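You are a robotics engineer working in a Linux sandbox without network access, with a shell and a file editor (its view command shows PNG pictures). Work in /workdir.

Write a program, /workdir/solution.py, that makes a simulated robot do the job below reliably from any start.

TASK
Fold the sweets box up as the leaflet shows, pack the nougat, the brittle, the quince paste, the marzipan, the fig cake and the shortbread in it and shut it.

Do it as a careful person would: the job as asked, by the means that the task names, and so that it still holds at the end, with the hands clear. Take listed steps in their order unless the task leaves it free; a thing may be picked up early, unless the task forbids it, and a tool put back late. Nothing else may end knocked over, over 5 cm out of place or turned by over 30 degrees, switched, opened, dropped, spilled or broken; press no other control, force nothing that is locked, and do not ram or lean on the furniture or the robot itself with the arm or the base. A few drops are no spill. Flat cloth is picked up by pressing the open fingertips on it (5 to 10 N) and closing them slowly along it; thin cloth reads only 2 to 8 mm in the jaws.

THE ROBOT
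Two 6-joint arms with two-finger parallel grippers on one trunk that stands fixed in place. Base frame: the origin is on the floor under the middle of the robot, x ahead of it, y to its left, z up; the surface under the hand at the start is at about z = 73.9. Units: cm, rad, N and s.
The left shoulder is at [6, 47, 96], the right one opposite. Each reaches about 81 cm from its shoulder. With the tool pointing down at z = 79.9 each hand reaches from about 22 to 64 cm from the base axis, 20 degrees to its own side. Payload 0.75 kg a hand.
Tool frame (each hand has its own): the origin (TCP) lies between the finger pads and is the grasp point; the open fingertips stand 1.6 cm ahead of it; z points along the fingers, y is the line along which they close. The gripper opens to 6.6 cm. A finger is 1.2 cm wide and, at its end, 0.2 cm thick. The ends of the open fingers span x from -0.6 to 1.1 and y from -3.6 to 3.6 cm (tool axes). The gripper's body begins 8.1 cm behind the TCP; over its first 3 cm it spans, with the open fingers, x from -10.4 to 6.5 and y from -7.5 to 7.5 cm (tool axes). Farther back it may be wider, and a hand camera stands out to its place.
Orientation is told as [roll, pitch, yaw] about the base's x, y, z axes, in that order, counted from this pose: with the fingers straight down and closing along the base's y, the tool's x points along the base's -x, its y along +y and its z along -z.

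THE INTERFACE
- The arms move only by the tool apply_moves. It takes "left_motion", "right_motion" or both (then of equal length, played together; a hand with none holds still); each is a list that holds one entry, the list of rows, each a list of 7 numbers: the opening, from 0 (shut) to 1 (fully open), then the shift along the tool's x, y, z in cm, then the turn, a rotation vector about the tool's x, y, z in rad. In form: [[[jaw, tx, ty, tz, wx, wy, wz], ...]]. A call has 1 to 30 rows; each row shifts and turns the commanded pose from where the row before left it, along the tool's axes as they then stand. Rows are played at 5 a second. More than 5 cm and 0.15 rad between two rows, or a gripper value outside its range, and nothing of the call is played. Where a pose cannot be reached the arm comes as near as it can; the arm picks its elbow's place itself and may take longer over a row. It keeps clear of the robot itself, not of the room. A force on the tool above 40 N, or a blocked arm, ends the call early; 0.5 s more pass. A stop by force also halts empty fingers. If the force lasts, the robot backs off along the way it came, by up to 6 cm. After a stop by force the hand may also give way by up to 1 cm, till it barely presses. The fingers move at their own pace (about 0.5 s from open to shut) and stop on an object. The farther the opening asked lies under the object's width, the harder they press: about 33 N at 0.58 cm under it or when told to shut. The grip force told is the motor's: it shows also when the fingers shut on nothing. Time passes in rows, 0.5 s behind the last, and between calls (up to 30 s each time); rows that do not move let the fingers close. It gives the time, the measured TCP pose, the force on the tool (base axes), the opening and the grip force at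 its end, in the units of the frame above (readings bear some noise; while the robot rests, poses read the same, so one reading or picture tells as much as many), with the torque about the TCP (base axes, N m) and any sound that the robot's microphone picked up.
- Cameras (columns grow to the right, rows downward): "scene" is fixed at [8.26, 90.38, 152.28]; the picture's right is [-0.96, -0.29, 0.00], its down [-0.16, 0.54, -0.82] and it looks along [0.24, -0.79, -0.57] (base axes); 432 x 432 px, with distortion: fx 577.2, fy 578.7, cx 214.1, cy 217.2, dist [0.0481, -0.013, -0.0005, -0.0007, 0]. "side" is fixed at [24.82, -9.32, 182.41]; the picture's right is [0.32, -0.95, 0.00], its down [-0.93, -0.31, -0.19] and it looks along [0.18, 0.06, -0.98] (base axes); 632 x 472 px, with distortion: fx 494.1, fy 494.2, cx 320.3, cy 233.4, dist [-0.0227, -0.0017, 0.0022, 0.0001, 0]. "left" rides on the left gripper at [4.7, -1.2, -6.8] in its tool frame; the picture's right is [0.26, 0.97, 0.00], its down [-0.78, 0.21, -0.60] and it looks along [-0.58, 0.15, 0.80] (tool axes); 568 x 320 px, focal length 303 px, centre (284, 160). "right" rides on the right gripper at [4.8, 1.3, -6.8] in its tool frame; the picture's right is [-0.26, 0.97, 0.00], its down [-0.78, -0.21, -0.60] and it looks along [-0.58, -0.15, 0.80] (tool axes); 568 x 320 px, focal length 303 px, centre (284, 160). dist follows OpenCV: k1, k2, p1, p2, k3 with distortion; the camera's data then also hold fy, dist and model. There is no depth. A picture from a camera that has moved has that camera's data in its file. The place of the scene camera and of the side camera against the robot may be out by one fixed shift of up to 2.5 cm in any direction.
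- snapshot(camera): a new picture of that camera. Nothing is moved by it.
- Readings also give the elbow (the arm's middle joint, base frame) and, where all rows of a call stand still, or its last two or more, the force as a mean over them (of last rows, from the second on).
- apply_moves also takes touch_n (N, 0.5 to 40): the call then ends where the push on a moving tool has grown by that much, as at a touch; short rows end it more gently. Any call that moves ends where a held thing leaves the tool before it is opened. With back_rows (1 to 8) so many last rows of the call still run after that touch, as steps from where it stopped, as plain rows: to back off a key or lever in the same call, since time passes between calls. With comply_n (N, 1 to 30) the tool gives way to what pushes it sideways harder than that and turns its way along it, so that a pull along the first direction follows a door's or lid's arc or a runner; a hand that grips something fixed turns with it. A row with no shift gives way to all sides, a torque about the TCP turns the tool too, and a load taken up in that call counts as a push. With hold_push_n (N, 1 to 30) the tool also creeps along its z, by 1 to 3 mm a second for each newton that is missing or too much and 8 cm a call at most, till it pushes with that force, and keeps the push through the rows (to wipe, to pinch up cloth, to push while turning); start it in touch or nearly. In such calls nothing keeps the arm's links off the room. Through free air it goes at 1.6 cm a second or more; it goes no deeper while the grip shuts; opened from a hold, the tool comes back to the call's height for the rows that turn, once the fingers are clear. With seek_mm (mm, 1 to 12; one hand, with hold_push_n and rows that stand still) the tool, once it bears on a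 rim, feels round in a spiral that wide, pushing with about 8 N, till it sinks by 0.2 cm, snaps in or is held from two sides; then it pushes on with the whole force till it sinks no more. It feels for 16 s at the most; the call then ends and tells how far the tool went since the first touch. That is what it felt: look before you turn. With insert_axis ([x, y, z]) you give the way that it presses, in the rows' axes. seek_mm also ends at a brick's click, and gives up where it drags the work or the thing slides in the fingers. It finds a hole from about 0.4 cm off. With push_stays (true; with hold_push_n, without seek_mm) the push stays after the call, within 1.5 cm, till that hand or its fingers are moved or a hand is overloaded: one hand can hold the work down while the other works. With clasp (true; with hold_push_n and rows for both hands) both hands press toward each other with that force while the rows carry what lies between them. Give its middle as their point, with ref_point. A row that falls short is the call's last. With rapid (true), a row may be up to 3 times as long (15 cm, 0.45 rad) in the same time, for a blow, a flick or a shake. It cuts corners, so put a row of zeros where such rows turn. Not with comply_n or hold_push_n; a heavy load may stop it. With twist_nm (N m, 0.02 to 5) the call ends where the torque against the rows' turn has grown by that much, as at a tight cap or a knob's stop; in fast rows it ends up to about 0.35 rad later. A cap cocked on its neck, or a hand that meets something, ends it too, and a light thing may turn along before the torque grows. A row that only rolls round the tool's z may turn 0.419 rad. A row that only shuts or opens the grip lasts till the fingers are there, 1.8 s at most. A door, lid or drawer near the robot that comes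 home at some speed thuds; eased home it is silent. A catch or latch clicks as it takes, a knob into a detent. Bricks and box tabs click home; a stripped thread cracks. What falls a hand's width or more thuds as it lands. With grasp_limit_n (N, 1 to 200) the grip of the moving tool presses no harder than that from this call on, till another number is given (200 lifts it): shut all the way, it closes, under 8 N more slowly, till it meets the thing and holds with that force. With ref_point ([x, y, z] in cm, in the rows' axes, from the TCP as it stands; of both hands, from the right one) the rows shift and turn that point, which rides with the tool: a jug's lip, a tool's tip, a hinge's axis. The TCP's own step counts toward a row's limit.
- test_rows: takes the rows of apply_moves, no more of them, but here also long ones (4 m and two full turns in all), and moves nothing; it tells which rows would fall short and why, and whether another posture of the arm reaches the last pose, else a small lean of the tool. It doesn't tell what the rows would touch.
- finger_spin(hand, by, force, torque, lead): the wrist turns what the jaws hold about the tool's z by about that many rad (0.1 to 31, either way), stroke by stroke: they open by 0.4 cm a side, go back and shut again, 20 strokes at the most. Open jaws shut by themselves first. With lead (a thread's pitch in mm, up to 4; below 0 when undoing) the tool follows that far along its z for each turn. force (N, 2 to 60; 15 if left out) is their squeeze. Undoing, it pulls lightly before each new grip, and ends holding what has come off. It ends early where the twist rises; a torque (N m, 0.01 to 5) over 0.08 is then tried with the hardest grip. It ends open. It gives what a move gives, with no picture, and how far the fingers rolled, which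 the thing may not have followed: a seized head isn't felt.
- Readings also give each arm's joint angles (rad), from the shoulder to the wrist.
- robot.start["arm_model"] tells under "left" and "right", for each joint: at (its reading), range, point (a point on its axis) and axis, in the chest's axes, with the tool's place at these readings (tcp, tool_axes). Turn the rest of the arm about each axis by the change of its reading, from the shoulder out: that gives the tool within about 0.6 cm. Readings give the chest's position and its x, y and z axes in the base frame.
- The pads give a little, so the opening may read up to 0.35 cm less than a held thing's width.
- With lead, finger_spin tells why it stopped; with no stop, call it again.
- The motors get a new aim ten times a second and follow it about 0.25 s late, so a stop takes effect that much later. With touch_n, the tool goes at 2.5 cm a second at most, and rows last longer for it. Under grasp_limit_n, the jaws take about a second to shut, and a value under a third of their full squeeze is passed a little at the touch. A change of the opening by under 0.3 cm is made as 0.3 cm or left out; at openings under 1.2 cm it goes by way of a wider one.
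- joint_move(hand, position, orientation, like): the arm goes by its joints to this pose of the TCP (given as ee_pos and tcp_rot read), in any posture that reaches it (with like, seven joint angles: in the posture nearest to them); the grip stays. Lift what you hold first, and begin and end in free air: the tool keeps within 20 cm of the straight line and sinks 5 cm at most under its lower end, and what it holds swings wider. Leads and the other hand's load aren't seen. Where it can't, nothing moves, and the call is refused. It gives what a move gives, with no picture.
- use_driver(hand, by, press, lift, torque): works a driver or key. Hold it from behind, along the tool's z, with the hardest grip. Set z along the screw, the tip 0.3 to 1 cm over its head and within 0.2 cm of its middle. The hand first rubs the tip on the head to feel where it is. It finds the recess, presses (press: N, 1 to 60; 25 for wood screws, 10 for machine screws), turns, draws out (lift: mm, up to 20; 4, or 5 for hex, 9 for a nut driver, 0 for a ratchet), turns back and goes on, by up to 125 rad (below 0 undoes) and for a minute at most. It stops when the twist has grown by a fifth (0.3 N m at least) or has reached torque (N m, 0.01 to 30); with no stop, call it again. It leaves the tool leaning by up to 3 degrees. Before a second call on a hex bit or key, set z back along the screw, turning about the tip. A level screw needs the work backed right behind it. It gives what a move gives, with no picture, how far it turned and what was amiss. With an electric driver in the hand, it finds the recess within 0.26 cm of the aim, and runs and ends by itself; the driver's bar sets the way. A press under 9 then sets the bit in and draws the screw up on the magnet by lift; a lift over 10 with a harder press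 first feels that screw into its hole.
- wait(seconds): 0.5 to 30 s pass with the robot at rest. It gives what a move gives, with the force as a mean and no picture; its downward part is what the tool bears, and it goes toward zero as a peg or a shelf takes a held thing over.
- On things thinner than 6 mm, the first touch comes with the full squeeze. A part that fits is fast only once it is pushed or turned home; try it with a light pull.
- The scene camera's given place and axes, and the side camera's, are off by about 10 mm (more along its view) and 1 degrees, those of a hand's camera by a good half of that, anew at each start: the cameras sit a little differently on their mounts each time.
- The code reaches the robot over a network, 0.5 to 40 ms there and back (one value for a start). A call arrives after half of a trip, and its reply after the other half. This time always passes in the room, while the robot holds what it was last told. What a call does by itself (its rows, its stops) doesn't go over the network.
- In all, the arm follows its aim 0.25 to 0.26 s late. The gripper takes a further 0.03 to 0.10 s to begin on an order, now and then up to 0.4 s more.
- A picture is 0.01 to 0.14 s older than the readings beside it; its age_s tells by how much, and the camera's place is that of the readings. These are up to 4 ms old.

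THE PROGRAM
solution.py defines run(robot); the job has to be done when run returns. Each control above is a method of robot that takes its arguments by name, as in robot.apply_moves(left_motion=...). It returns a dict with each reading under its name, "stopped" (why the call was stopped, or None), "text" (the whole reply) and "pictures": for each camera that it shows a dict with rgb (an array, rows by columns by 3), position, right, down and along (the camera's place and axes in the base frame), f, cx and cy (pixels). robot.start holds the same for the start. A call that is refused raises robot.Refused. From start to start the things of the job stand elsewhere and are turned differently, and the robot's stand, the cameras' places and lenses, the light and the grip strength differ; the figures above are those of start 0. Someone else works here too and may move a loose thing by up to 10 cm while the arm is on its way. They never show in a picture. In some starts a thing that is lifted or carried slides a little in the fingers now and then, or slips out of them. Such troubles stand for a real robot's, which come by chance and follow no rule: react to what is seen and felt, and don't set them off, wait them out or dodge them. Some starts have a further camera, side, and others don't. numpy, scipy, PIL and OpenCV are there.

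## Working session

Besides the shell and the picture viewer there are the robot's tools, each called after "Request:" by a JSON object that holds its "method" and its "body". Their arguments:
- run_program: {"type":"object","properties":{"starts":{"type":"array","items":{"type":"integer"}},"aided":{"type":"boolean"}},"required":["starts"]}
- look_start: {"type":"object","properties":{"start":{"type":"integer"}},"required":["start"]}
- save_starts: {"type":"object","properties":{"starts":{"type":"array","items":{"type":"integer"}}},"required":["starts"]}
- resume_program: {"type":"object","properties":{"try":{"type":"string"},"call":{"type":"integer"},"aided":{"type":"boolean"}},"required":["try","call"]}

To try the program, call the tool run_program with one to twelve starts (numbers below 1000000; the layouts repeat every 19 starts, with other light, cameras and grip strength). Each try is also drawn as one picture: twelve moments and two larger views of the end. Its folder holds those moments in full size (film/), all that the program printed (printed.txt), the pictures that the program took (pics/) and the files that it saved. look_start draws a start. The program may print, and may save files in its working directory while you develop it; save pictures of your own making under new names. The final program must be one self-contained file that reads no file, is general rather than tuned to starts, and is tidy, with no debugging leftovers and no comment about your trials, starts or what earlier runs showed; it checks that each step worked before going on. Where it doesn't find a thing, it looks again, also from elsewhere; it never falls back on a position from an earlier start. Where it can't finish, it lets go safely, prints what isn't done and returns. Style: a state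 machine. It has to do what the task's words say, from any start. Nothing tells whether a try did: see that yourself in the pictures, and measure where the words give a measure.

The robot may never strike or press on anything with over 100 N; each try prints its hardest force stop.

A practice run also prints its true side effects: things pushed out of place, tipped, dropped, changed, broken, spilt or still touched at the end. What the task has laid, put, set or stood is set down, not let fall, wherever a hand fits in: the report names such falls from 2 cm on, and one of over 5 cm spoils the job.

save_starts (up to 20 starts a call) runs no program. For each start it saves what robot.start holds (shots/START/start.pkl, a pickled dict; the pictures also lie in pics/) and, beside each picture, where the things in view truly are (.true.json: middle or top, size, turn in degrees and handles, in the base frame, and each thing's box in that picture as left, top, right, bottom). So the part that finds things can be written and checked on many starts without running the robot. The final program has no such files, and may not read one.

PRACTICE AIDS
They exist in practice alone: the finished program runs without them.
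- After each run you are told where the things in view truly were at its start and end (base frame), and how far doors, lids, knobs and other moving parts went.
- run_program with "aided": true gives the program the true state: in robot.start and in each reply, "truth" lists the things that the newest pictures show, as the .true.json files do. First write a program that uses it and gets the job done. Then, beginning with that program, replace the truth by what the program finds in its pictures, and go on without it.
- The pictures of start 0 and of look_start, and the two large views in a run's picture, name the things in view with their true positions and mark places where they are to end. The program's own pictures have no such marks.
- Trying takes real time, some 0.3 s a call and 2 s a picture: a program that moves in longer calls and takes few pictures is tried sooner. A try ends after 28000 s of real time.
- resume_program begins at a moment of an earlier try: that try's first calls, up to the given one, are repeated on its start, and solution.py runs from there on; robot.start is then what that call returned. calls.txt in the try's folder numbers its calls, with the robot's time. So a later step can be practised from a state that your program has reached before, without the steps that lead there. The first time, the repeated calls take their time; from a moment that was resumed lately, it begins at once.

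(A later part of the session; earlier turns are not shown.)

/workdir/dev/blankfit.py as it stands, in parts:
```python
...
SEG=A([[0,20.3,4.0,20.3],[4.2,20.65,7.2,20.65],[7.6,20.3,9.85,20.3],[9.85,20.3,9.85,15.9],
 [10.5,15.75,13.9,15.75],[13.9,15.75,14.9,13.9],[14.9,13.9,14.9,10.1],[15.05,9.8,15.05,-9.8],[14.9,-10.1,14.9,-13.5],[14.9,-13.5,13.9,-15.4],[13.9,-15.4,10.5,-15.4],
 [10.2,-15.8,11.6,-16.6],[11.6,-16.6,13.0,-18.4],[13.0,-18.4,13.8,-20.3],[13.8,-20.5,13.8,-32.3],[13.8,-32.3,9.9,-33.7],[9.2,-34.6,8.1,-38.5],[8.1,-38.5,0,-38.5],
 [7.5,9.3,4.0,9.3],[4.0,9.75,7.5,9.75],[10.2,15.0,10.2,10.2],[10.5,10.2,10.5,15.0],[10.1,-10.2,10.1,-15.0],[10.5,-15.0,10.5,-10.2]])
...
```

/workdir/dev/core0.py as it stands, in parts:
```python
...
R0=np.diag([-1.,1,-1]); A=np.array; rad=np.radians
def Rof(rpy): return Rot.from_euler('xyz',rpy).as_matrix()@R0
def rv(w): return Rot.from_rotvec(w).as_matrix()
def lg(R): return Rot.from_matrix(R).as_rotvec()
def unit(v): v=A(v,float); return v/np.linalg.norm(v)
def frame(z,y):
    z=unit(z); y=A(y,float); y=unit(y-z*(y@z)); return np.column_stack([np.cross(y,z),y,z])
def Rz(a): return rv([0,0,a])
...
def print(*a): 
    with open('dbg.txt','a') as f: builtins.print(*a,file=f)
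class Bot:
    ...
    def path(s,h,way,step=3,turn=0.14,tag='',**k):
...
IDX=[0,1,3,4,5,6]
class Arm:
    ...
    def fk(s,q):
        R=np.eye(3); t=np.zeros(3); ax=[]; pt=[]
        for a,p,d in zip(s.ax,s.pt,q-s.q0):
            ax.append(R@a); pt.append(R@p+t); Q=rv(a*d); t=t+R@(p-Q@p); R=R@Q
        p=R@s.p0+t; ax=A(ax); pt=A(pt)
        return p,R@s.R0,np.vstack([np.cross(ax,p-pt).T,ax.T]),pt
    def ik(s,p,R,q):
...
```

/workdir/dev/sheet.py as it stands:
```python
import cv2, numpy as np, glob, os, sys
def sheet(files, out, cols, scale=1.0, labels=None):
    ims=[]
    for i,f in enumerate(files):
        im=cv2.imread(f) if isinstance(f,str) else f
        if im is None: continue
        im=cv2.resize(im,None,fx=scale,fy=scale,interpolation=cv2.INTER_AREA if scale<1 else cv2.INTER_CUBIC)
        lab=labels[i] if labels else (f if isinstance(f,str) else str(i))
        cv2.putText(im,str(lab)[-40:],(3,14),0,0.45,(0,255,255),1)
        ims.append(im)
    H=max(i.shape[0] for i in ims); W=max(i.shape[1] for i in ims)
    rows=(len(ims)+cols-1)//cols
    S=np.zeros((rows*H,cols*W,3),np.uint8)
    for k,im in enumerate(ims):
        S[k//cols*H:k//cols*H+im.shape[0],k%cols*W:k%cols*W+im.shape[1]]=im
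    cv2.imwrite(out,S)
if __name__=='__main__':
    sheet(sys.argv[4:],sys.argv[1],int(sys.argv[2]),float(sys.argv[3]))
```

```bash
cd /workdir; cat > dev/armerr.py <<'E'
import pickle,numpy as np,sys
sys.path.insert(0,'/workdir/dev')
from core0 import Rof,rv,lg,A,unit,Rz,Arm,IDX
from scipy.optimize import least_squares
np.set_printoptions(precision=2,suppress=True,linewidth=200)
O=pickle.load(open('/workdir/dev/trueposes.pkl','rb'))
for key in sorted({(o['run'],o['h']) for o in O}):
    S=[o for o in O if (o['run'],o['h'])==key and o['n']>40 and o['med']<0.3]; h=key[1]; arm=Arm(S[0]['model'])
    Q=A([A(o['read'][h+'_joint angles'])[IDX] for o in S]); E=[];Js=[];Rs=[];fke=[]
    for o,q in zip(S,Q):
        p=A(o['read'][h+'_ee_pos']); R=Rof(o['read'][h+'_tcp_rot']); a,B,J,_=arm.fk(q); Js.append(J); Rs.append(R)
        E.append(np.r_[o['p']-p,lg(o['R']@R.T)]); fke.append(np.r_[a-p,np.degrees(lg(B@R.T))])
    E=A(E); print(key,len(S),'fk-read rms',np.sqrt((A(fke)**2).mean(0)),'err mean',E.mean(0)*[1,1,1,57.3,57.3,57.3],'sd',E.std(0)*[1,1,1,57.3,57.3,57.3])
    if key==('005_start17','right'):
        for e,J,q,R in zip(E,Js,Q,Rs): print('  ',q,e[:3],np.degrees(R.T@e[3:]),'dq',np.degrees(np.linalg.solve(J,e)))
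    W=A([1,1,1,25,25,25])
    for name in('joint+tip','joint+tool','tool'):
        def des(J,R):
            T=np.zeros((6,6)); T[:3,:3]=R; T[3:,3:]=R
            return {'joint+tip':np.c_[J,T[:,:3]],'joint+tool':np.c_[J[:,:5],T],'tool':T}[name]
        M=np.vstack([des(J,R)*W[:,None] for J,R in zip(Js,Rs)]); y=(E*W).ravel(); x=np.linalg.lstsq(M,y,rcond=None)[0]; r=(y-M@x).reshape(-1,6)/W
        print('   ',name,'res',r.std(0)*[1,1,1,57.3,57.3,57.3],'x',x*{'joint+tip':[57.3]*6+[1]*3,'joint+tool':[57.3]*5+[1]*3+[57.3]*3,'tool':[1]*3+[57.3]*3}[name])
E
python3 dev/armerr.py
```

```text
('005_start1', 'left') 13 fk-read rms [0.04 0.02 0.04 0.06 0.05 0.04] err mean [ 0.09  0.72 -0.52  3.82 -0.78 -0.66] sd [0.38 0.38 0.49 0.79 0.54 0.89]
    joint+tip res [0.17 0.31 0.48 0.78 0.58 0.3 ] x [ 0.37  2.13 -2.82 -2.93  3.24  0.41  0.31 -0.02 -0.18]
    joint+tool res [0.17 0.3  0.48 0.71 0.6  0.32] x [ 0.28  2.17 -2.9  -2.64  3.37  0.29 -0.   -0.17 -0.37 -0.16 -0.28]
    tool res [0.36 0.31 0.48 0.9  1.84 0.54] x [ 0.47  0.54  0.5  -2.44  1.62  0.46]
('005_start1', 'right') 19 fk-read rms [0.03 0.03 0.03 0.05 0.08 0.06] err mean [-0.49 -0.1   0.14  4.19  1.64 -5.08] sd [0.28 0.38 0.26 0.82 0.82 0.49]
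    joint+tip res [0.16 0.19 0.12 0.71 0.22 0.2 ] x [-2.05 -0.66  1.16  5.29 -1.24  0.37  0.38 -0.11 -0.21]
    joint+tool res [0.16 0.19 0.12 0.68 0.22 0.21] x [-2.03 -0.53  0.99  5.25 -0.96  0.37 -0.1  -0.21 -0.11 -0.3   0.41]
    tool res [0.29 0.36 0.24 1.66 2.33 0.49] x [ 0.46  0.19 -0.1  -3.97 -0.09  4.42]
('005_start14', 'left') 14 fk-read rms [0.04 0.02 0.04 0.05 0.04 0.04] err mean [-0.23 -0.18 -0.13  2.03 -3.22 -0.5 ] sd [0.29 0.11 0.32 0.53 0.27 0.64]
    joint+tip res [0.05 0.05 0.08 0.12 0.2  0.08] x [ 1.58  0.45 -0.82 -3.9   0.    1.52  0.27 -0.01  0.06]
    joint+tool res [0.05 0.05 0.08 0.12 0.17 0.07] x [ 1.6   0.51 -0.92 -3.98  0.11  0.27 -0.01  0.05  0.1  -0.11 -1.55]
    tool res [0.23 0.1  0.34 1.34 1.03 0.76] x [ 0.08 -0.01  0.2  -2.96 -0.02  0.44]
('005_start14', 'right') 22 fk-read rms [0.03 0.02 0.03 0.05 0.07 0.07] err mean [-0.16  0.19 -0.17 -0.05 -1.47  1.69] sd [0.46 0.23 0.32 0.5  0.63 0.47]
    joint+tip res [0.43 0.15 0.28 0.42 0.49 0.35] x [ 0.64 -0.    1.06 -1.01 -2.29 -0.7   0.32  0.01 -0.35]
    joint+tool res [0.43 0.15 0.28 0.41 0.5  0.35] x [ 0.65  0.04  1.   -1.05 -2.2   0.32  0.01 -0.35 -0.07 -0.09 -0.67]
    tool res [0.48 0.19 0.34 0.82 0.62 0.45] x [ 0.13  0.08  0.14  0.56 -1.11 -1.61]
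('005_start17', 'left') 13 fk-read rms [0.04 0.03 0.05 0.08 0.06 0.04] err mean [ 0.4   1.31 -0.19  2.7   1.98  0.94] sd [0.27 0.16 0.2  0.4  0.2  0.74]
    joint+tip res [0.09 0.18 0.18 0.39 0.26 0.11] x [-0.96  1.48 -1.87  0.02  3.65  0.22  0.27  0.09 -0.32]
    joint+tool res [0.1  0.19 0.18 0.28 0.21 0.14] x [-1.01  1.61 -2.09  0.13  3.89  0.26  0.09 -0.33 -0.2  -0.22 -0.16]
    tool res [0.58 0.23 0.22 1.31 1.21 0.43] x [ 0.84  0.62  0.13  0.36  2.08 -1.13]
('005_start17', 'right') 22 fk-read rms [0.03 0.03 0.03 0.05 0.06 0.06] err mean [-0.22  0.05  0.1  -0.48 -0.68 -1.06] sd [0.11 0.2  0.07 0.52 0.36 0.21]
   [ 0.98  0.77  1.06 -0.01  1.87  0.31] [-0.15  0.04  0.08] [ 0.54 -0.54  1.75] dq [ 0.41 -0.46  0.58 -0.48 -0.47  1.96]
   [ 0.63  0.24  1.68  0.07  1.35 -0.73] [-0.04 -0.14  0.01] [0.89 0.3  1.43] dq [ 0.3  -0.44  0.54 -0.84 -0.49  1.9 ]
   [ 0.9   0.23  1.74 -0.02  1.19  0.54] [-0.28  0.03  0.01] [ 0.3  -0.7   1.13] dq [ 0.65 -0.54  0.77 -0.65 -0.67  2.02]
   [ 0.96  0.65  1.15 -0.08  1.95  0.15] [-0.18 -0.05  0.23] [ 0.51 -0.66  1.76] dq [ 0.36 -0.87  0.9  -0.43 -0.59  1.9 ]
   [ 0.29  0.2   2.09  0.34  1.25 -0.03] [-0.29 -0.05  0.15] [0.94 0.05 1.19] dq [ 0.58 -0.62  0.36 -0.77  0.13  2.02]
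   [ 0.97  0.45  1.83 -0.69  1.09 -0.17] [-0.04  0.09  0.28] [ 0.52 -0.69  1.23] dq [ 0.15 -0.72  0.55 -0.33 -0.57  1.42]
   [0.57 0.55 1.48 0.5  1.28 0.3 ] [-0.4   0.04  0.09] [ 0.76 -0.45  1.26] dq [ 0.63 -0.75  0.85 -0.75 -0.56  1.99]
   [0.45 0.16 1.98 0.07 1.07 0.64] [-0.28  0.22  0.06] [ 0.45 -0.47  1.13] dq [ 0.87 -0.38  0.37 -0.67 -0.15  2.31]
   [0.83 0.59 1.26 0.08 1.34 0.1 ] [-0.33 -0.13  0.08] [ 0.65 -0.49  1.47] dq [ 0.46 -1.    1.54 -0.69 -0.99  2.04]
   [ 0.24  0.17  1.81  0.03  1.2  -0.86] [-0.15 -0.18 -0.03] [0.7  0.41 1.28] dq [ 0.19 -0.46  0.68 -0.81 -0.49  1.76]
   [ 0.39  0.44  1.74 -0.1   1.    1.16] [-0.29  0.39  0.06] [ 0.01 -0.74  0.96] dq [ 0.94 -0.4   0.6  -0.78 -0.4   2.33]
   [ 0.37  0.38  1.79 -0.02  1.05  1.26] [-0.16  0.43  0.01] [ 0.   -0.94  1.09] dq [ 1.06 -0.17  0.25 -0.93 -0.35  2.61]
   [ 0.63  0.35  1.73 -0.19  1.15  0.04] [-0.17 -0.07  0.11] [ 0.44 -0.31  1.33] dq [ 0.25 -0.57  0.71 -0.47 -0.39  1.79]
   [1.03 0.77 1.18 0.04 1.16 1.5 ] [-0.34  0.33  0.21] [-0.32 -0.51  1.21] dq [ 0.68 -0.21 -0.03 -0.55 -0.14  2.11]
   [ 0.58  0.04  2.02 -0.2   1.11 -0.86] [ 0.02 -0.17  0.09] [0.61 0.17 1.3 ] dq [ 0.03 -0.42  0.4  -0.59 -0.33  1.59]
   [0.55 0.41 1.6  0.09 1.25 0.04] [-0.32 -0.15  0.08] [ 0.68 -0.39  0.91] dq [ 0.36 -0.89  1.23 -0.68 -0.73  1.46]
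   [ 0.61  0.56  1.57 -0.09  1.1   0.59] [-0.34  0.22  0.11] [ 0.22 -0.45  1.09] dq [ 0.65 -0.5   0.67 -0.43 -0.37  1.95]
   [ 0.26  0.13  1.86 -0.05  1.29 -0.37] [-0.16  0.    0.12] [0.97 0.24 1.51] dq [ 0.59 -0.43  0.35 -0.95 -0.02  2.36]
   [ 0.4   0.4   1.83 -0.13  0.99  0.36] [-0.37  0.09  0.12] [ 0.44 -0.46  1.06] dq [ 0.58 -0.75  1.04 -0.65 -0.5   2.03]
   [ 0.45  0.37  1.77  0.12  1.46 -0.81] [-0.07 -0.24  0.07] [0.9  0.46 1.6 ] dq [ 0.2  -0.56  0.56 -0.86 -0.35  1.87]
   [ 0.53  0.17  2.06 -0.06  1.1  -0.06] [-0.18 -0.07  0.17] [ 0.58 -0.18  1.07] dq [ 0.37 -0.63  0.5  -0.55 -0.06  1.68]
   [ 0.67  0.55  1.54 -0.02  1.13  1.41] [-0.25  0.4   0.05] [-0.17 -0.59  1.07] dq [ 0.81 -0.13  0.12 -0.56 -0.24  2.11]
    joint+tip res [0.05 0.05 0.05 0.16 0.12 0.13] x [ 0.44 -0.05  0.12 -0.66 -0.37  1.89  0.31  0.01 -0.08]
    joint+tool res [0.05 0.05 0.05 0.16 0.12 0.13] x [ 0.45 -0.06  0.13 -0.67 -0.39  0.31  0.01 -0.08 -0.01  0.02  1.9 ]
    tool res [0.08 0.09 0.07 0.4  0.27 0.2 ] x [ 0.29  0.07 -0.07  0.48 -0.32  1.26]
```

```bash
cd /workdir; cat > dev/armerr2.py <<'E'
import pickle,numpy as np,sys
sys.path.insert(0,'/workdir/dev')
from core0 import Rof,rv,lg,A,unit,Rz,Arm,IDX
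from scipy.optimize import least_squares
np.set_printoptions(precision=2,suppress=True,linewidth=200)
O=[o for o in pickle.load(open('/workdir/dev/trueposes.pkl','rb')) if o['n']>40 and o['med']<0.3]
keys=sorted({(o['run'],o['h']) for o in O})
for o in O:
    h=o['h']; o['arm']=Arm(o['model']); o['q']=A(o['read'][h+'_joint angles'])[IDX]; o['k']=keys.index((o['run'],h))
    T=np.zeros((6,6)); T[:3,:3]=T[3:,3:]=o['B'].T
    C=np.linalg.inv(o['H']/0.5**2+1e-6*np.eye(6))+np.diag([.05**2]*3+[.002**2]*3); o['W']=np.linalg.cholesky(np.linalg.inv(C)).T@T
    p,R,J,pt=o['arm'].fk(o['q']); o['sd']=np.sqrt(np.diag(C))
    m=[(1,(pt[1]+pt[2])/2,.8),(2,pt[2]*.5+pt[4]*.5,.9),(4,pt[5],.2),(5,p+R@[-1,0,-11],.6)]
    o['tau']=A([sum(np.cross(c-pt[j],[0,0,-w*9.8])@J[3:,j] for i,c,w in m if i>=j)/100 for j in range(6)])
def err(o,x,sag):
    p,R,_,_=o['arm'].fk(o['q']+x[9+6*o['k']:15+6*o['k']]+sag*x[3:9]*o['tau']); return np.r_[o['p']-p-R@x[:3],lg(o['R']@R.T)]
for sag in(0,1):
    sol=least_squares(lambda x:np.r_[np.concatenate([o['W']@err(o,x,sag) for o in O]),x[3:9]/.05],np.zeros(9+6*len(keys)),loss='cauchy',f_scale=1.5); x=sol.x
    print('cost',sol.cost,'tip',x[:3],'sag deg/Nm',np.degrees(x[3:9])); print(np.degrees(x[9:].reshape(-1,6)))
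    for k in range(len(keys)):
        E=A([err(o,x,sag) for o in O if o['k']==k and o['sd'][:3].max()<0.09]); print(keys[k],len(E),np.median(np.abs(E),0)*[1,1,1,57,57,57],np.abs(E).max(0)*[1,1,1,57,57,57])
E
python3 dev/armerr2.py
```

```text
cost 421.6276742028854 tip [ 0.33  0.   -0.09] sag deg/Nm [-0. -0.  0.  0. -0. -0.]
[[ 0.24  1.48 -1.93 -2.69  2.36  0.12]
 [-2.02 -0.9   1.39  5.12 -1.2   0.44]
 [ 1.55  0.72 -0.93 -3.84 -0.06  1.49]
 [ 0.8  -0.36  0.89 -1.07 -1.79 -0.52]
 [-1.11  1.33 -1.95 -0.05  3.81  0.01]
 [ 0.44  0.01  0.09 -0.68 -0.43  1.92]]
('005_start1', 'left') 11 [0.05 0.15 0.07 0.71 0.17 0.04] [0.55 0.97 1.7  3.46 1.95 0.11]
('005_start1', 'right') 6 [0.11 0.07 0.07 0.14 0.17 0.06] [0.4  0.23 0.22 0.67 0.27 0.15]
('005_start14', 'left') 13 [0.05 0.03 0.06 0.06 0.12 0.06] [0.17 0.09 0.17 0.22 0.47 0.16]
('005_start14', 'right') 10 [0.06 0.09 0.08 0.14 0.25 0.08] [0.1  0.17 0.29 0.4  0.37 0.16]
('005_start17', 'left') 11 [0.04 0.23 0.14 0.18 0.1  0.07] [0.23 0.5  0.3  0.82 0.85 0.21]
('005_start17', 'right') 14 [0.02 0.03 0.04 0.11 0.07 0.08] [0.12 0.1  0.19 0.35 0.28 0.16]
cost 419.1555340928898 tip [ 0.32  0.   -0.05] sag deg/Nm [-0.    0.03  0.03  0.24  0.09  2.13]
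[[ 0.24  1.19 -2.09 -2.66  2.43  0.13]
 [-2.03 -1.15  1.29  5.13 -1.12  0.43]
 [ 1.55  0.4  -1.03 -3.83 -0.03  1.49]
 [ 0.8  -0.6   0.78 -1.06 -1.72 -0.52]
 [-1.12  1.   -2.04 -0.05  3.87  0.  ]
 [ 0.44 -0.23 -0.01 -0.68 -0.36  1.93]]
('005_start1', 'left') 11 [0.06 0.12 0.06 0.69 0.16 0.05] [0.54 0.97 1.68 3.48 1.92 0.11]
('005_start1', 'right') 6 [0.11 0.06 0.07 0.15 0.2  0.07] [0.39 0.21 0.18 0.62 0.31 0.13]
('005_start14', 'left') 13 [0.05 0.03 0.07 0.06 0.12 0.06] [0.16 0.1  0.18 0.24 0.4  0.17]
('005_start14', 'right') 10 [0.06 0.09 0.06 0.13 0.26 0.08] [0.09 0.17 0.24 0.4  0.41 0.14]
('005_start17', 'left') 11 [0.05 0.24 0.14 0.18 0.12 0.08] [0.24 0.51 0.36 0.78 0.89 0.2 ]
('005_start17', 'right') 14 [0.02 0.03 0.05 0.11 0.07 0.08] [0.13 0.09 0.23 0.33 0.32 0.16]
```

```bash
cd /workdir
cat > dev/servo.py <<'E'
import pickle,numpy as np,sys
sys.path.insert(0,'/workdir/dev')
from core0 import Rof,rv,lg,A,unit,Rz,Arm,IDX
np.set_printoptions(precision=2,suppress=True,linewidth=200)
for run in sys.argv[1:]:
  D=pickle.load(open(f'/workdir/runs/{run}/log.pkl','rb'))
  for h in('right','left'):
    arm=Arm(D['model'][h]); prev=arm.q0; DQ=[];TAU=[];MV=[]
    for c in D['calls']:
        if c['h']!=h: continue
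        r=c['read']; q=A(r[h+'_joint angles'])[IDX]; q,_=arm.ik(A(r[h+'_ee_pos']),Rof(r[h+'_tcp_rot']),q); qc,e=arm.ik(*c['cmd'],q); J=arm.fk(q)[2]
        tau=J[:3].T@A(r[h+'_force'])/100+J[3:].T@A(r[h+'_torque'])
        DQ.append(np.degrees(q-qc)); TAU.append(tau); MV.append(np.degrees(qc-prev)); prev=qc
    DQ=A(DQ);TAU=A(TAU);MV=A(MV)
    print(run,h,len(DQ))
    for j in range(6):
        k,b=np.polyfit(DQ[:,j],TAU[:,j],1); up=MV[:,j]>2; dn=MV[:,j]<-2
        print(f'  j{j} k {k*57.3:6.1f} b {b:5.2f} res {np.std(TAU[:,j]-k*DQ[:,j]-b):.2f} up {DQ[up,j].mean():.2f}+-{DQ[up,j].std():.2f} dn {DQ[dn,j].mean():.2f}+-{DQ[dn,j].std():.2f}')
E
python3 dev/servo.py 005_start17 005_start14 004_start17
```

```text
005_start17 right 30
  j0 k   26.0 b -0.09 res 0.23 up -0.02+-0.15 dn 0.11+-0.14
  j1 k    7.1 b  0.04 res 0.49 up -0.46+-0.36 dn 0.77+-0.20
  j2 k  136.3 b -0.21 res 0.93 up -0.22+-0.27 dn 0.34+-0.47
  j3 k    6.6 b -0.01 res 0.13 up 0.15+-0.29 dn 0.61+-0.29
  j4 k   -4.4 b -0.02 res 0.84 up -0.32+-0.32 dn 0.08+-0.21
  j5 k   -1.1 b  0.01 res 0.03 up -0.18+-0.33 dn 0.26+-0.19
005_start17 left 23
  j0 k   18.8 b  0.16 res 0.37 up 0.01+-0.14 dn 0.05+-0.07
  j1 k   -4.7 b -0.04 res 0.70 up 0.98+-1.12 dn 1.37+-0.56
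  j2 k   16.9 b -0.14 res 1.44 up -1.06+-0.71 dn -1.50+-1.65
  j3 k    9.3 b  0.07 res 0.11 up -0.40+-0.21 dn 0.02+-0.19
  j4 k    2.9 b -0.35 res 1.35 up 0.71+-0.69 dn 0.67+-0.45
  j5 k   -0.7 b  0.00 res 0.03 up -0.23+-0.16 dn 0.17+-0.27
005_start14 right 30
  j0 k    7.8 b -0.02 res 0.25 up 0.02+-0.17 dn 0.06+-0.14
  j1 k   15.0 b  0.09 res 0.51 up -0.54+-0.21 dn 0.80+-0.23
  j2 k   86.0 b -0.06 res 0.84 up -0.29+-0.37 dn 0.56+-0.43
  j3 k    7.9 b -0.05 res 0.10 up 0.25+-0.34 dn 0.70+-0.24
  j4 k   -6.1 b  0.06 res 0.80 up -0.51+-0.18 dn -0.01+-0.28
  j5 k    1.3 b  0.00 res 0.02 up -0.33+-0.25 dn 0.21+-0.26
005_start14 left 23
  j0 k   59.7 b  0.14 res 0.49 up -0.09+-0.07 dn -0.01+-0.14
  j1 k  -11.9 b  0.30 res 0.68 up 0.21+-0.62 dn 1.73+-0.68
  j2 k   69.6 b  0.34 res 1.13 up -1.31+-0.81 dn -0.10+-0.82
  j3 k    5.8 b  0.05 res 0.12 up -0.36+-0.14 dn 0.02+-0.19
  j4 k  -66.0 b  0.12 res 1.31 up 0.30+-0.68 dn 0.70+-0.51
  j5 k    0.2 b  0.01 res 0.03 up -0.21+-0.26 dn 0.15+-0.17
004_start17 right 28
  j0 k   47.3 b  0.31 res 0.42 up -0.03+-0.00 dn 0.75+-0.60
  j1 k   46.5 b  0.41 res 0.98 up -0.92+-0.22 dn 0.79+-0.30
  j2 k  107.9 b  0.67 res 1.00 up -0.28+-0.07 dn 0.45+-0.01
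  j3 k    4.2 b -0.01 res 0.16 up nan+-nan dn -0.42+-0.16
  j4 k   29.6 b -0.05 res 0.49 up -0.01+-0.20 dn 0.18+-0.29
  j5 k    1.0 b  0.01 res 0.04 up 0.28+-0.15 dn 0.70+-0.51
004_start17 left 5
  j0 k  339.3 b -0.62 res 0.25 up 0.09+-0.00 dn nan+-nan
  j1 k  408.5 b  0.36 res 2.27 up -0.45+-0.16 dn nan+-nan
  j2 k  154.3 b -0.88 res 0.87 up nan+-nan dn 0.96+-0.00
  j3 k   -1.1 b -0.11 res 0.06 up nan+-nan dn nan+-nan
  j4 k -204.6 b  2.09 res 0.31 up nan+-nan dn 0.51+-0.26
  j5 k   -4.2 b -0.01 res 0.03 up nan+-nan dn 0.88+-0.00/workdir/dev/servo.py:18: RuntimeWarning: Mean of empty slice.
  print(f'  j{j} k {k*57.3:6.1f} b {b:5.2f} res {np.std(TAU[:,j]-k*DQ[:,j]-b):.2f} up {DQ[up,j].mean():.2f}+-{DQ[up,j].std():.2f} dn {DQ[dn,j].mean():.2f}+-{DQ[dn,j].std():.2f}')
numpy/_core/_methods.py:144: RuntimeWarning: invalid value encountered in scalar divide
  ret = ret.dtype.type(ret / rcount)
numpy/_core/_methods.py:222: RuntimeWarning: Degrees of freedom <= 0 for slice
  ret = _var(a, axis=axis, dtype=dtype, out=out, ddof=ddof,
numpy/_core/_methods.py:180: RuntimeWarning: invalid value encountered in divide
  arrmean = um.true_divide(arrmean, div, out=arrmean,
numpy/_core/_methods.py:214: RuntimeWarning: invalid value encountered in scalar divide
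  ret = ret.dtype.type(ret / rcount)
```

```bash
cd /workdir
cat > dev/core1.py <<'E'
import numpy as np, time, pickle, builtins
from scipy.spatial.transform import Rotation as Rot
from core0 import R0,A,rad,Rof,rv,lg,unit,frame,Rz,Arm,IDX,print
TIP=A([0.33,0,1.51]); BAND=rad([.05,.65,.35,.22,.22,.25]); STIFF=A([50,300,250,9,40,10.]); UP=A([0,0,1.]); TZ=73.9
CAL={17:dict(right=[.44,.01,.09,-.68,-.43,1.92],left=[-1.11,1.33,-1.95,-.05,3.81,0]),14:dict(right=[.8,-.36,.89,-1.07,-1.79,-.52],left=[1.55,.72,-.93,-3.84,-.06,1.49])}
class Hand:
    def __init__(s,bot,name,off):
        s.bot=bot; s.h=name; s.arm=Arm(bot.model[name]); s.off=rad(off); s.jaw=min(6.6,bot.last[name+'_opening']); s.anchor()
    def q(s):
        r=s.bot.last; return s.arm.ik(A(r[s.h+'_ee_pos']),Rof(r[s.h+'_tcp_rot']),A(r[s.h+'_joint angles'])[IDX])[0]
    def at(s,q): p,R,_,_=s.arm.fk(q+s.off); return p+R@TIP,R
    def pose(s): return s.at(s.q())
    def force(s): return A(s.bot.last[s.h+'_force'])
    def opening(s): return s.bot.last[s.h+'_opening']
    def anchor(s):
        s.qd=s.q(); s.qc=s.qd.copy(); s.lag=np.zeros(6); s.bias=np.zeros(6); s.p,s.R=s.at(s.qd); s.f=np.zeros(3)
    def solve(s,p,R,q):
        q,e=s.arm.ik(p-R@TIP,R,q+s.off); return q-s.off,e
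    def row(s,qc):
        a,Ra,_,_=s.arm.fk(s.qc); b,Rb,_,_=s.arm.fk(qc); s.qc=qc; d=Ra.T@(b-a); w=lg(Ra.T@Rb)
        n=int(max(1,np.ceil(np.linalg.norm(d)/4.9),np.ceil(np.linalg.norm(w)/0.149)))
        return [[float(x) for x in (s.jaw/6.6,*(rv(-w*i/n)@d/n),*(w/n))] for i in range(n)]
    def plan(s,way,step=3,turn=0.12):
        rows=[]
        for w_ in way:
            p=A(w_.get('p',s.p),float); R=w_.get('R',s.R); f=A(w_.get('f',s.f),float); jaw=w_.get('jaw',s.jaw); w=lg(s.R.T@R); j0=s.jaw
            n=int(max(w_.get('n',1),np.ceil(np.linalg.norm(p-s.p)/step-1e-6),np.ceil(np.linalg.norm(w)/turn-1e-6)))
            for t in np.arange(1,n+1)/n:
                q,e=s.solve(s.p+t*(p-s.p),s.R@rv(w*t),s.qd)
                if e>0.05: print('UNREACHABLE',s.h,s.p+t*(p-s.p),round(e,2))
                s.lag=np.clip(s.lag+4*(q-s.qd),-BAND,BAND); s.qd=q; J=s.arm.fk(q)[2]; s.jaw=j0+t*(jaw-j0) if w_.get('ramp') else jaw
                rows+=s.row(q+s.lag+s.bias+J[:3].T@(s.f+t*(f-s.f))/100/STIFF)
            s.p,s.R,s.f=p,R,f
        return rows
    def play(s,rows,tag='',**k):
        for i in range(0,len(rows),30):
            s.bot.last=r=s.bot.r.apply_moves(**{s.h+'_motion':[rows[i:i+30]]},**k)
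            if r['stopped']: break
        s.report(tag)
        if r['stopped']: s.anchor()
        return r
    def report(s,tag):
        p,R=s.pose(); r=s.bot.last
        print(f"{r['time_s']:5.1f} {s.h[0]} {tag}",p.round(1),'e',(p-s.p).round(1),np.degrees(lg(R@s.R.T)).round(1),'F',s.force().round(0),'j',s.opening(),r[s.h+'_finger_force'],r['stopped'] or '',*[l for l in r['text'].split('\n') if not l.startswith(('left','right','chest','time_s'))])
    def path(s,way,step=3,turn=0.12,tag='',**k): return s.play(s.plan(way,step,turn),tag,**k)
    def go(s,p=None,R=None,f=None,jaw=None,**k):
        return s.path([{a:b for a,b in dict(p=p,R=R,f=f,jaw=jaw).items() if b is not None}],**k)
    def trim(s,n=2,tol=0.1):
        for i in range(n):
            p,R=s.pose()
            if np.linalg.norm(p-s.p)<tol and np.linalg.norm(lg(R@s.R.T))<0.007: break
            e=s.qd-s.q(); s.lag=np.where(np.abs(e)>0.001,np.sign(e)*BAND,s.lag); s.bias+=0.8*e; s.go(tag='trim')
    def jump(s,p,R):
        q,e=s.solve(A(p,float),R,s.qd); a,Q,_,_=s.arm.fk(q)
        s.bot.last=s.bot.r.joint_move(hand=s.h,position=[float(x) for x in a],orientation=[float(x) for x in Rot.from_matrix(Q@R0).as_euler('xyz')],like=[float(x) for x in np.insert(q,2,0)])
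        s.lag=np.clip(4*(q-s.qd),-BAND,BAND)*0; s.qd=q; s.qc=q.copy(); s.bias*=0; s.p,s.R,s.f=A(p,float),R,np.zeros(3); s.report('jump')
class Bot:
    def __init__(s,robot,start):
        s.r=robot; s.last=robot.start; s.log=[]; s.truth={}
        s.model=pickle.load(open(f'/workdir/shots/{start}/start.pkl','rb'))['arm_model']
        s.L=Hand(s,'left',CAL[start]['left']); s.R=Hand(s,'right',CAL[start]['right'])
    def snap(s,c,tag=''):
        r=s.r.snapshot(camera=c); T={t['name']:t for t in r.get('truth',[])}; s.truth.update(T)
        s.log.append(dict(tag=tag,cam=c,pic=r['pictures'][c],read={k:v for k,v in s.last.items() if k not in('pictures','text')},truth=T))
        b=T.get('sweets box',{})
        print('     snap',len(s.log)-1,c,tag,b.get('centre'),b.get('yaw'),b.get('tilt'),{''.join(w[0] for w in n.split()[2:]):t['now'] for n,t in T.items() if abs(t.get('now',0))>0.5})
    def box(s):
        b=s.truth['sweets box']; B=Rz(rad(b['yaw']-180)); c=A([*b['centre'][:2],TZ]); return c,B
    def save(s): pickle.dump(dict(snaps=s.log,model=s.model),open('log.pkl','wb'))
def lean(direction,tilt,y):
    """tool pointing down, its tip swung by tilt (deg) toward direction"""
    return frame(unit(direction)*np.sin(rad(tilt))-UP*np.cos(rad(tilt)),y)
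E
cat > solution.py <<'E'
import sys; sys.path.insert(0,'/workdir/dev')
from core1 import *
def run(robot):
    b=Bot(robot,17); L,R=b.L,b.R
    b.snap('side'); c,B=b.box(); U,V=B[:,0],B[:,1]
    R.jump(c+[0,-8,12],R0); L.jump([38,10,95],R0)
    R.go(c+[0,-8,1.2]); R.trim(); R.go(c+[0,-8,0.3],f=[0,0,-8]); R.go(c+[4,-8,0.3],f=[3,0,-8],step=1); R.go(f=[0,0,0]); R.go(R.p+8*UP)
    b.snap('right'); c,B=b.box(); U,V=B[:,0],B[:,1]
    az=unit([35,-55,0]); RL=lean(az,30,np.cross(UP,az)); RR=lean(U,12,U)
    edge=c-15.05*U-4*V; out=RR[:,1]*3.3
    R.go(edge-U+out+6*UP,RR)
    L.go(c+[0,7,8],RL); L.go(c+[0,7,1.2]); L.trim(); L.go(c+[0,7,.5],f=[0,0,-15])
    R.go(edge-U+out+1*UP); R.trim(); R.go(edge-U+out,f=[0,0,-3]); b.snap('right')
    R.go(edge+out,f=[1,0,-3],step=.5); b.snap('right')
    R.go(f=[4,0,-2]); b.snap('right')
    H=c-10.15*U-4*V
    def arc(a): return H+4.9*(-U*np.cos(rad(a))+UP*np.sin(rad(a)))+out
    for a in (3,6,12,20,30):
        R.go(arc(a),f=[4,0,0],step=.3); b.snap('right')
    R.go(R.p-2*U,f=[0,0,0]); b.snap('right'); b.snap('scene')
    b.save()
E
```

```text
(no output)
```

Request:
{"method": "run_program", "body": {"starts": [17], "aided": true}}

```text
start 17: the program ran to its end; ended at 29 s after 38 calls; force stops 0; side effects: sweets box is still touched; picture: runs/006_start17/film.png
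truly, at the start (base frame, cm): sweets box middle [41.2, -15.1, 74.0], turned -179.0 degrees; nougat middle [28.4, 10.8, 74.8], turned 5.0 degrees; sweets box inside top [41.2, -15.3, 74.2], turned -179.0 degrees; brittle middle [29.3, 21.3, 74.8], turned -24.0 degrees; quince paste middle [39.0, 9.9, 74.8], turned -4.0 degrees; marzipan middle [40.4, 23.0, 74.8], turned -30.0 degrees; fig cake middle [56.7, 9.2, 74.8], turned 20.0 degrees; shortbread middle [48.5, 11.5, 74.8], turned 36.0 degrees; sweets box inner wall middle [40.9, 3.0, 74.0], turned to 0.0 degrees (shut 90.0, open 0.0); sweets box right side middle [28.6, -15.4, 74.0], turned to 0.0 degrees (shut 90.0, open 0.0); sweets box wall top middle [40.9, 0.3, 74.0], turned to -0.0 degrees (shut 90.0, open 0.0); sweets box right front ear middle [28.4, -2.6, 74.0], turned to -0.0 degrees (shut 90.0, open 0.0); sweets box front wall middle [41.0, -2.5, 74.0], turned to -0.0 degrees (shut 90.0, open 0.0); sweets box right back ear middle [28.8, -27.9, 74.0], turned to 0.0 degrees (shut 90.0, open 0.0); sweets box back wall middle [41.4, -27.8, 74.0], turned to -0.0 degrees (shut 90.0, open 0.0); sweets box left side middle [53.8, -14.9, 74.0], turned to 0.0 degrees (shut 90.0, open 0.0)
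truly, at the end (base frame, cm): sweets box middle [45.1, -15.2, 74.0], turned -179.0 degrees; nougat middle [28.4, 10.8, 74.8], turned 5.0 degrees; sweets box inside top [45.1, -15.4, 74.2], turned -179.0 degrees; brittle middle [29.3, 21.3, 74.8], turned -24.0 degrees; quince paste middle [39.0, 9.9, 74.8], turned -4.0 degrees; marzipan middle [40.4, 23.0, 74.8], turned -30.0 degrees; fig cake middle [56.7, 9.2, 74.8], turned 20.0 degrees; shortbread middle [48.5, 11.5, 74.8], turned 36.0 degrees; sweets box front wall middle [44.8, -2.6, 74.1], turned to 0.0 degrees (shut 90.0, open 0.0); sweets box right side middle [32.5, -15.5, 74.1], turned to 0.9 degrees (shut 90.0, open 0.0); sweets box wall top middle [44.7, 0.2, 74.1], turned to 0.0 degrees (shut 90.0, open 0.0); sweets box right back ear middle [32.8, -28.1, 74.1], turned to 0.0 degrees (shut 90.0, open 0.0); sweets box inner wall middle [44.7, 2.9, 74.1], turned to 0.0 degrees (shut 90.0, open 0.0); sweets box right front ear middle [32.2, -2.8, 74.1], turned to 0.0 degrees (shut 90.0, open 0.0); sweets box left front ear middle [57.4, -2.2, 74.1], turned to 0.0 degrees (shut 90.0, open 0.0); sweets box left side middle [57.7, -14.9, 74.1], turned to 0.0 degrees (shut 90.0, open 0.0)
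truly, parts that move: sweets box inner wall turns from 90 (shut) to 0 (open) degrees: 0 at the start, 0 to 0 on the way, 0 at the end; sweets box right side turns from 90 (shut) to 0 (open) degrees: 0 at the start, 0 to 2.8 on the way, 0.9 at the end; sweets box wall top turns from 90 (shut) to 0 (open) degrees: -0 at the start, -0 to -0 on the way, 0 at the end; sweets box right front ear turns from 90 (shut) to 0 (open) degrees: -0 at the start, -0 to -0 on the way, 0 at the end; sweets box front wall turns from 90 (shut) to 0 (open) degrees: -0 at the start, -0 to -0 on the way, 0 at the end; sweets box right back ear turns from 90 (shut) to 0 (open) degrees: 0 at the start, 0 to 0 on the way, 0 at the end; sweets box back wall turns from 90 (shut) to 0 (open) degrees: -0 at the start, -0 to -0 on the way, -0 at the end; sweets box left side turns from 90 (shut) to 0 (open) degrees: 0 at the start, 0 to 0 on the way, 0 at the end
```

```bash
cd /workdir; cat > dev/last.sh <<'E'
R=$(ls -dt /workdir/runs/* | head -1); cut -c1-190 $R/dbg.txt
E
bash dev/last.sh
```

```text
     snap 0 side  [41.2, -15.1, 74.0] -179.0 0 {}
  1.5 r jump [ 41.1 -23.2  85.7] e [-0.1 -0.1 -0.2] [-0.5  0.3 -0.4] F [1. 0. 2.] j 6.59 0.1 
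  2.5 l jump [37.6 10.3 94.3] e [-0.4  0.3 -0.7] [ 1.1  1.1 -0.2] F [-4.  5.  0.] j 6.59 0.1 
  3.9 r  [ 40.8 -23.4  74.3] e [-0.4 -0.3 -0.8] [-0.9  0.9  0.1] F [1. 2. 1.] j 6.59 0.1 
  4.6 r trim [ 41.1 -23.   74.9] e [-0.1  0.1 -0.2] [0.2 0.3 0.2] F [ 2.  2. -2.] j 6.59 0.0 
  5.3 r trim [ 41.1 -23.2  75.1] e [-0.1 -0.1 -0. ] [-0.2  0.3 -0.2] F [ 1.  0. -3.] j 6.59 0.1 
  6.1 r  [ 41.1 -23.1  74.2] e [-0.1 -0.  -0. ] [-0.2 -0.  -0.2] F [-1. -1. 13.] j 6.56 0.1 
  7.4 r  [ 45.  -23.   74.2] e [-0.2  0.1  0. ] [-0.7 -0.7  2.2] F [-8. -1. 11.] j 6.59 0.0 
  8.2 r  [ 45.  -23.   74.2] e [-0.2  0.1  0. ] [-0.4 -0.2  0.7] F [-4. -2.  1.] j 6.59 0.1 
  9.3 r  [ 45.  -23.2  81.8] e [-0.2 -0.1 -0.4] [-0.4  0.3  0.1] F [ 0. -0. -2.] j 6.59 0.1 
     snap 1 right  [44.8, -15.0, 74.1] -179.0 0 {}
 12.7 r  [ 32.  -19.3  80.7] e [-0.  -0.1  0.1] [ 0.1 -0.  -0.3] F [ 2.  4. -2.] j 6.59 0.1 
 15.3 l  [44.4 -7.4 80.4] e [-0.4  0.6 -1.5] [1.5 0.9 0.1] F [-5.  6.  2.] j 6.59 0.0 
 16.4 l  [44.5 -7.7 74.4] e [-0.3  0.3 -0.7] [ 0.8  0.4 -0.4] F [-6.  8.  9.] j 6.59 0.0 
 17.1 l trim [44.7 -7.8 74.7] e [-0.1  0.2 -0.4] [0.2 0.4 0.5] F [-3.  3. -1.] j 6.59 0.0 
 17.9 l trim [44.7 -8.  74.8] e [-0.1  0.  -0.3] [ 0.   0.1 -0.1] F [ 3. -5. -0.] j 6.59 0.0 
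 18.8 l  [44.4 -7.8 74.3] e [-0.4  0.2 -0.1] [ 1.   0.2 -0.7] F [ 0.  1. 19.] j 6.59 0.1 
 19.8 r  [ 32.  -19.3  75.7] e [-0.1 -0.1  0.1] [-0.1  0.2 -0.1] F [1. 0. 1.] j 6.59 0.2 
 20.5 r trim [ 32.1 -19.3  75.5] e [ 0.  -0.  -0.1] [-0.1  0.1 -0.1] F [-2. -2.  2.] j 6.59 0.1 
 21.2 r  [ 32.2 -19.2  74.6] e [0.1 0.1 0. ] [ 0.4 -0.2 -0.4] F [ 0. -1.  3.] j 6.59 0.1 
     snap 2 right  [44.9, -15.2, 74.0] -179.0 0 {}
 22.2 r  [ 32.2 -19.   74.5] e [-0.8  0.2 -0.1] [-0.6  0.6  1.6] F [-11.  -6.  14.] j 6.59 0.1 
     snap 3 right  [44.9, -15.2, 74.0] -179.0 0 {}
 23.0 r  [ 32.5 -19.   74.6] e [-0.6  0.2 -0. ] [-0.9 -0.3  2.5] F [-14.  -3.  18.] j 6.59 0.4 
     snap 4 right  [44.9, -15.2, 74.0] -179.0 0 {}
 23.8 r  [ 33.4 -19.4  74.7] e [ 0.3 -0.2 -0.2] [-0.5 -0.8  1. ] F [-3.  1. -4.] j 6.59 0.1 
     snap 5 right  [45.1, -15.2, 74.0] -179.0 0 {}
 24.6 r  [ 33.4 -19.4  74.9] e [ 0.4 -0.2 -0.2] [-0.6 -0.8  1.2] F [-5.  1. -5.] j 6.59 0.5 
     snap 6 right  [45.1, -15.2, 74.1] -179.0 0 {'rs': 2.8}
 25.5 r  [ 34.2 -19.6  75.7] e [ 1.  -0.4  0.1] [-0.  -1.4  0.2] F [-1.  0. -4.] j 6.59 0.0 
     snap 7 right  [45.1, -15.2, 74.0] -179.0 0 {'rs': 0.9}
 26.7 r  [ 34.4 -19.7  76.4] e [ 1.1 -0.5  0.1] [-0.1 -1.4  0.5] F [-1. -0. -3.] j 6.59 0.1 
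     snap 8 right  [45.1, -15.2, 74.0] -179.0 0 {'rs': 0.9}
 27.9 r  [ 34.7 -19.6  77.2] e [ 1.  -0.4  0.1] [-0.1 -1.5  0.5] F [ 0. -1. -4.] j 6.59 0.1 
     snap 9 right  [45.1, -15.2, 74.0] -179.0 0 {'rs': 0.9}
 28.7 r  [ 31.9 -19.2  76.9] e [ 0.2  0.  -0.1] [ 0.1 -0.5  0.1] F [ 3.  4. -3.] j 6.59 0.1 
     snap 10 right  [45.1, -15.2, 74.0] -179.0 0 {'rs': 0.9}
     snap 11 scene  [45.1, -15.2, 74.0] -179.0 0 {'rs': 0.9}
```

```bash
cd /workdir; sed -n 8,13p runs/006_start17/calls.txt; cat > solution.py <<'E'
import sys; sys.path.insert(0,'/workdir/dev')
from core1 import *
def run(robot):
    b=Bot(robot,17); L,R=b.L,b.R
    b.snap('right'); c,B=b.box(); U,V=B[:,0],B[:,1]
    RR=lean(U,3,U); H=c-10.15*U-4*V+0.3*UP
    I=H+1.3*U
    R.go(I-3.3*RR[:,1]+2*UP,RR); R.trim(); R.go(I-3.3*RR[:,1]+.6*UP); R.trim(); R.go(I-3.3*RR[:,1],f=[0,0,-8]); b.snap('right')
    R.path([dict(jaw=0,n=6)],grasp_limit_n=6); b.snap('right')
    for a in (0,3,6,10,15,20,30,40):
        RR=lean(U,-a,U); R.go(I-R.opening()/2*RR[:,1],RR,turn=0.03); b.snap('right')
    R.path([dict(jaw=6.6,n=3)]); b.snap('right'); b.snap('scene')
    b.save()
E
```

```text
8 7.4 s apply_moves
9 8.2 s apply_moves
10 9.3 s apply_moves
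11 9.3 s snapshot
12 12.7 s apply_moves
13 15.3 s apply_moves
```

Request:
{"method": "resume_program", "body": {"try": "006_start17", "call": 10, "aided": true}}

```text
start 17: the program ran to its end; ended at 41 s after 30 calls; force stops 0; side effects: sweets box is still touched; picture: runs/007_start17/film.png
truly, at the start (base frame, cm): sweets box middle [41.2, -15.1, 74.0], turned -179.0 degrees; nougat middle [28.4, 10.8, 74.8], turned 5.0 degrees; sweets box inside top [41.2, -15.3, 74.2], turned -179.0 degrees; brittle middle [29.3, 21.3, 74.8], turned -24.0 degrees; quince paste middle [39.0, 9.9, 74.8], turned -4.0 degrees; marzipan middle [40.4, 23.0, 74.8], turned -30.0 degrees; fig cake middle [56.7, 9.2, 74.8], turned 20.0 degrees; shortbread middle [48.5, 11.5, 74.8], turned 36.0 degrees; sweets box inner wall middle [40.9, 3.0, 74.0], turned to 0.0 degrees (shut 90.0, open 0.0); sweets box right side middle [28.6, -15.4, 74.0], turned to 0.0 degrees (shut 90.0, open 0.0); sweets box wall top middle [40.9, 0.3, 74.0], turned to -0.0 degrees (shut 90.0, open 0.0); sweets box right front ear middle [28.4, -2.6, 74.0], turned to -0.0 degrees (shut 90.0, open 0.0); sweets box front wall middle [41.0, -2.5, 74.0], turned to -0.0 degrees (shut 90.0, open 0.0); sweets box right back ear middle [28.8, -27.9, 74.0], turned to 0.0 degrees (shut 90.0, open 0.0); sweets box back wall middle [41.4, -27.8, 74.0], turned to -0.0 degrees (shut 90.0, open 0.0); sweets box left side middle [53.8, -14.9, 74.0], turned to 0.0 degrees (shut 90.0, open 0.0)
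truly, at the end (base frame, cm): sweets box middle [46.7, -13.7, 74.0], turned -179.0 degrees; nougat middle [28.4, 10.8, 74.8], turned 5.0 degrees; brittle middle [29.3, 21.3, 74.8], turned -24.0 degrees; quince paste middle [39.0, 9.9, 74.8], turned -4.0 degrees; marzipan middle [40.4, 23.0, 74.8], turned -30.0 degrees; fig cake middle [57.3, 9.7, 74.8], turned 28.0 degrees; shortbread middle [48.5, 11.5, 74.8], turned 36.0 degrees; sweets box right side middle [34.1, -14.0, 74.1], turned to 0.1 degrees (shut 90.0, open 0.0); sweets box right back ear middle [34.4, -26.5, 74.1], turned to 0.1 degrees (shut 90.0, open 0.0); sweets box back wall middle [47.0, -26.3, 74.1], turned to 0.1 degrees (shut 90.0, open 0.0); sweets box right front ear middle [33.8, -1.2, 74.1], turned to 0.1 degrees (shut 90.0, open 0.0); sweets box front wall middle [46.4, -1.1, 74.1], turned to 0.3 degrees (shut 90.0, open 0.0); sweets box right lid wing middle [35.6, -39.0, 74.1], turned to 0.0 degrees (shut 90.0, open 0.0); sweets box wall top middle [46.4, 1.7, 74.1], turned to 0.0 degrees (shut 90.0, open 0.0); sweets box lid middle [47.2, -38.4, 74.1], turned to -0.1 degrees (shut 90.0, open 0.0); sweets box inner wall middle [46.3, 4.4, 74.1], turned to 0.0 degrees (shut 90.0, open 0.0)
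truly, parts that move: sweets box inner wall turns from 90 (shut) to 0 (open) degrees: 0 at the start, 0 to 0 on the way, 0 at the end; sweets box right side turns from 90 (shut) to 0 (open) degrees: 0 at the start, 0 to 10.7 on the way, 0.1 at the end; sweets box wall top turns from 90 (shut) to 0 (open) degrees: -0 at the start, -0 to -0 on the way, 0 at the end; sweets box right front ear turns from 90 (shut) to 0 (open) degrees: -0 at the start, -0 to 0.1 on the way, 0.1 at the end; sweets box front wall turns from 90 (shut) to 0 (open) degrees: -0 at the start, -0 to 0.3 on the way, 0.3 at the end; sweets box right back ear turns from 90 (shut) to 0 (open) degrees: 0 at the start, 0 to 0.1 on the way, 0.1 at the end; sweets box back wall turns from 90 (shut) to 0 (open) degrees: -0 at the start, -0 to 0.1 on the way, 0.1 at the end; sweets box left side turns from 90 (shut) to 0 (open) degrees: 0 at the start, 0 to 0 on the way, 0 at the end
```

```bash
cd /workdir; bash dev/last.sh
```

```text
     snap 0 right  [44.8, -15.0, 74.1] -179.0 0 {}
 12.5 r  [ 33.5 -19.2  76.9] e [ 0.7 -0.   0.9] [ 0.4 -1.2 -0.1] F [ 3.  3. -1.] j 6.59 0.1 
 13.3 r trim [ 32.9 -19.3  76.2] e [ 0.2 -0.1  0.2] [ 0.2 -0.6  0.1] F [1. 1. 2.] j 6.59 0.0 
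 14.0 r trim [ 32.6 -19.3  76. ] e [-0.1 -0.1 -0.1] [-0.4  0.3 -0.1] F [-3. -4.  1.] j 6.59 0.0 
 14.7 r  [ 32.7 -19.1  74.7] e [0.  0.1 0.1] [-0.1  0.1 -0. ] F [-1. -1.  2.] j 6.59 0.0 
 15.5 r trim [ 32.6 -19.2  74.5] e [-0.1  0.  -0.1] [ 0.  -0.   0.3] F [0. 0. 1.] j 6.59 0.1 
 16.2 r trim [ 32.6 -19.3  74.6] e [-0.1 -0.1 -0. ] [-0.4  0.2 -0.2] F [-0. -0. -4.] j 6.59 0.0 
 17.0 r  [ 32.6 -19.3  74. ] e [-0.1 -0.1 -0. ] [-0.4  0.4 -0. ] F [-2. -2. 13.] j 6.59 0.1 
     snap 1 right  [44.8, -15.0, 74.0] -179.0 0 {}
 23.6 r  [ 32.8 -19.2  74. ] e [ 0.1 -0.  -0. ] [-0.2  0.2 -0.5] F [-4. -3. 11.] j 5.95 3.9 
     snap 2 right  [44.7, -14.9, 74.0] -179.0 0 {}
 24.5 r  [ 32.8 -19.2  74.2] e [-0.2 -0.  -0. ] [-0.2  0.3 -0.5] F [-5. -4. 10.] j 5.94 4.2 
     snap 3 right  [44.7, -14.9, 74.0] -179.0 0 {'rs': 3.8}
 25.5 r  [ 32.8 -19.2  74.3] e [-0.2 -0.  -0. ] [-0.2  0.2 -0.4] F [-6. -4.  9.] j 5.94 3.8 
     snap 4 right  [44.7, -14.9, 74.0] -179.0 0 {'rs': 6.9}
 26.5 r  [ 32.9 -19.2  74.5] e [-0.2 -0.  -0. ] [-0.2  0.3 -0.4] F [-6. -4. 11.] j 5.89 6.9 
     snap 5 right  [44.7, -14.9, 74.0] -179.0 0 {'rs': 10.7}
 28.4 r  [ 33.3 -19.2  74.5] e [ 0.2 -0.  -0.2] [-0.   0.   0.4] F [-2. -2.  5.] j 4.34 0.2 
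     snap 6 right  [44.5, -14.9, 74.0] -179.0 0 {}
 29.6 r  [ 33.8 -19.2  74.5] e [-0.1 -0.  -0.3] [-0.4 -0.2  0.8] F [-5. -4.  8.] j 2.38 0.1 
     snap 7 right  [44.3, -14.9, 74.0] -179.0 0 {}
 30.7 r  [ 34.5 -19.2  74.2] e [-0.4 -0.  -0.4] [-0.4  0.   1.4] F [-5. -4.  4.] j 0.0 17.6 
     snap 8 right  [44.2, -14.8, 74.0] -179.0 0 {}
 32.5 r  [ 35.4 -18.9  74.2] e [-0.6  0.2 -0. ] [-0.1 -0.1  2.3] F [-10.  -5.  17.] j 0.0 18.1 
     snap 9 right  [45.0, -14.6, 74.0] -179.0 0 {}
 34.3 r  [ 35.6 -18.8  74.2] e [-0.4  0.3 -0. ] [-0.2 -0.7  2.5] F [-10.  -5.  17.] j 0.0 17.5 
     snap 10 right  [45.1, -14.5, 74.0] -179.0 0 {}
 41.1 r  [ 35.1 -18.2  76.2] e [-1.  1.  2.] [0.2 0.4 3.1] F [-13.  -8.  28.] j 6.08 0.0 
     snap 11 right  [46.7, -13.7, 74.0] -179.0 0 {}
     snap 12 scene  [46.7, -13.7, 74.0] -179.0 0 {}
```

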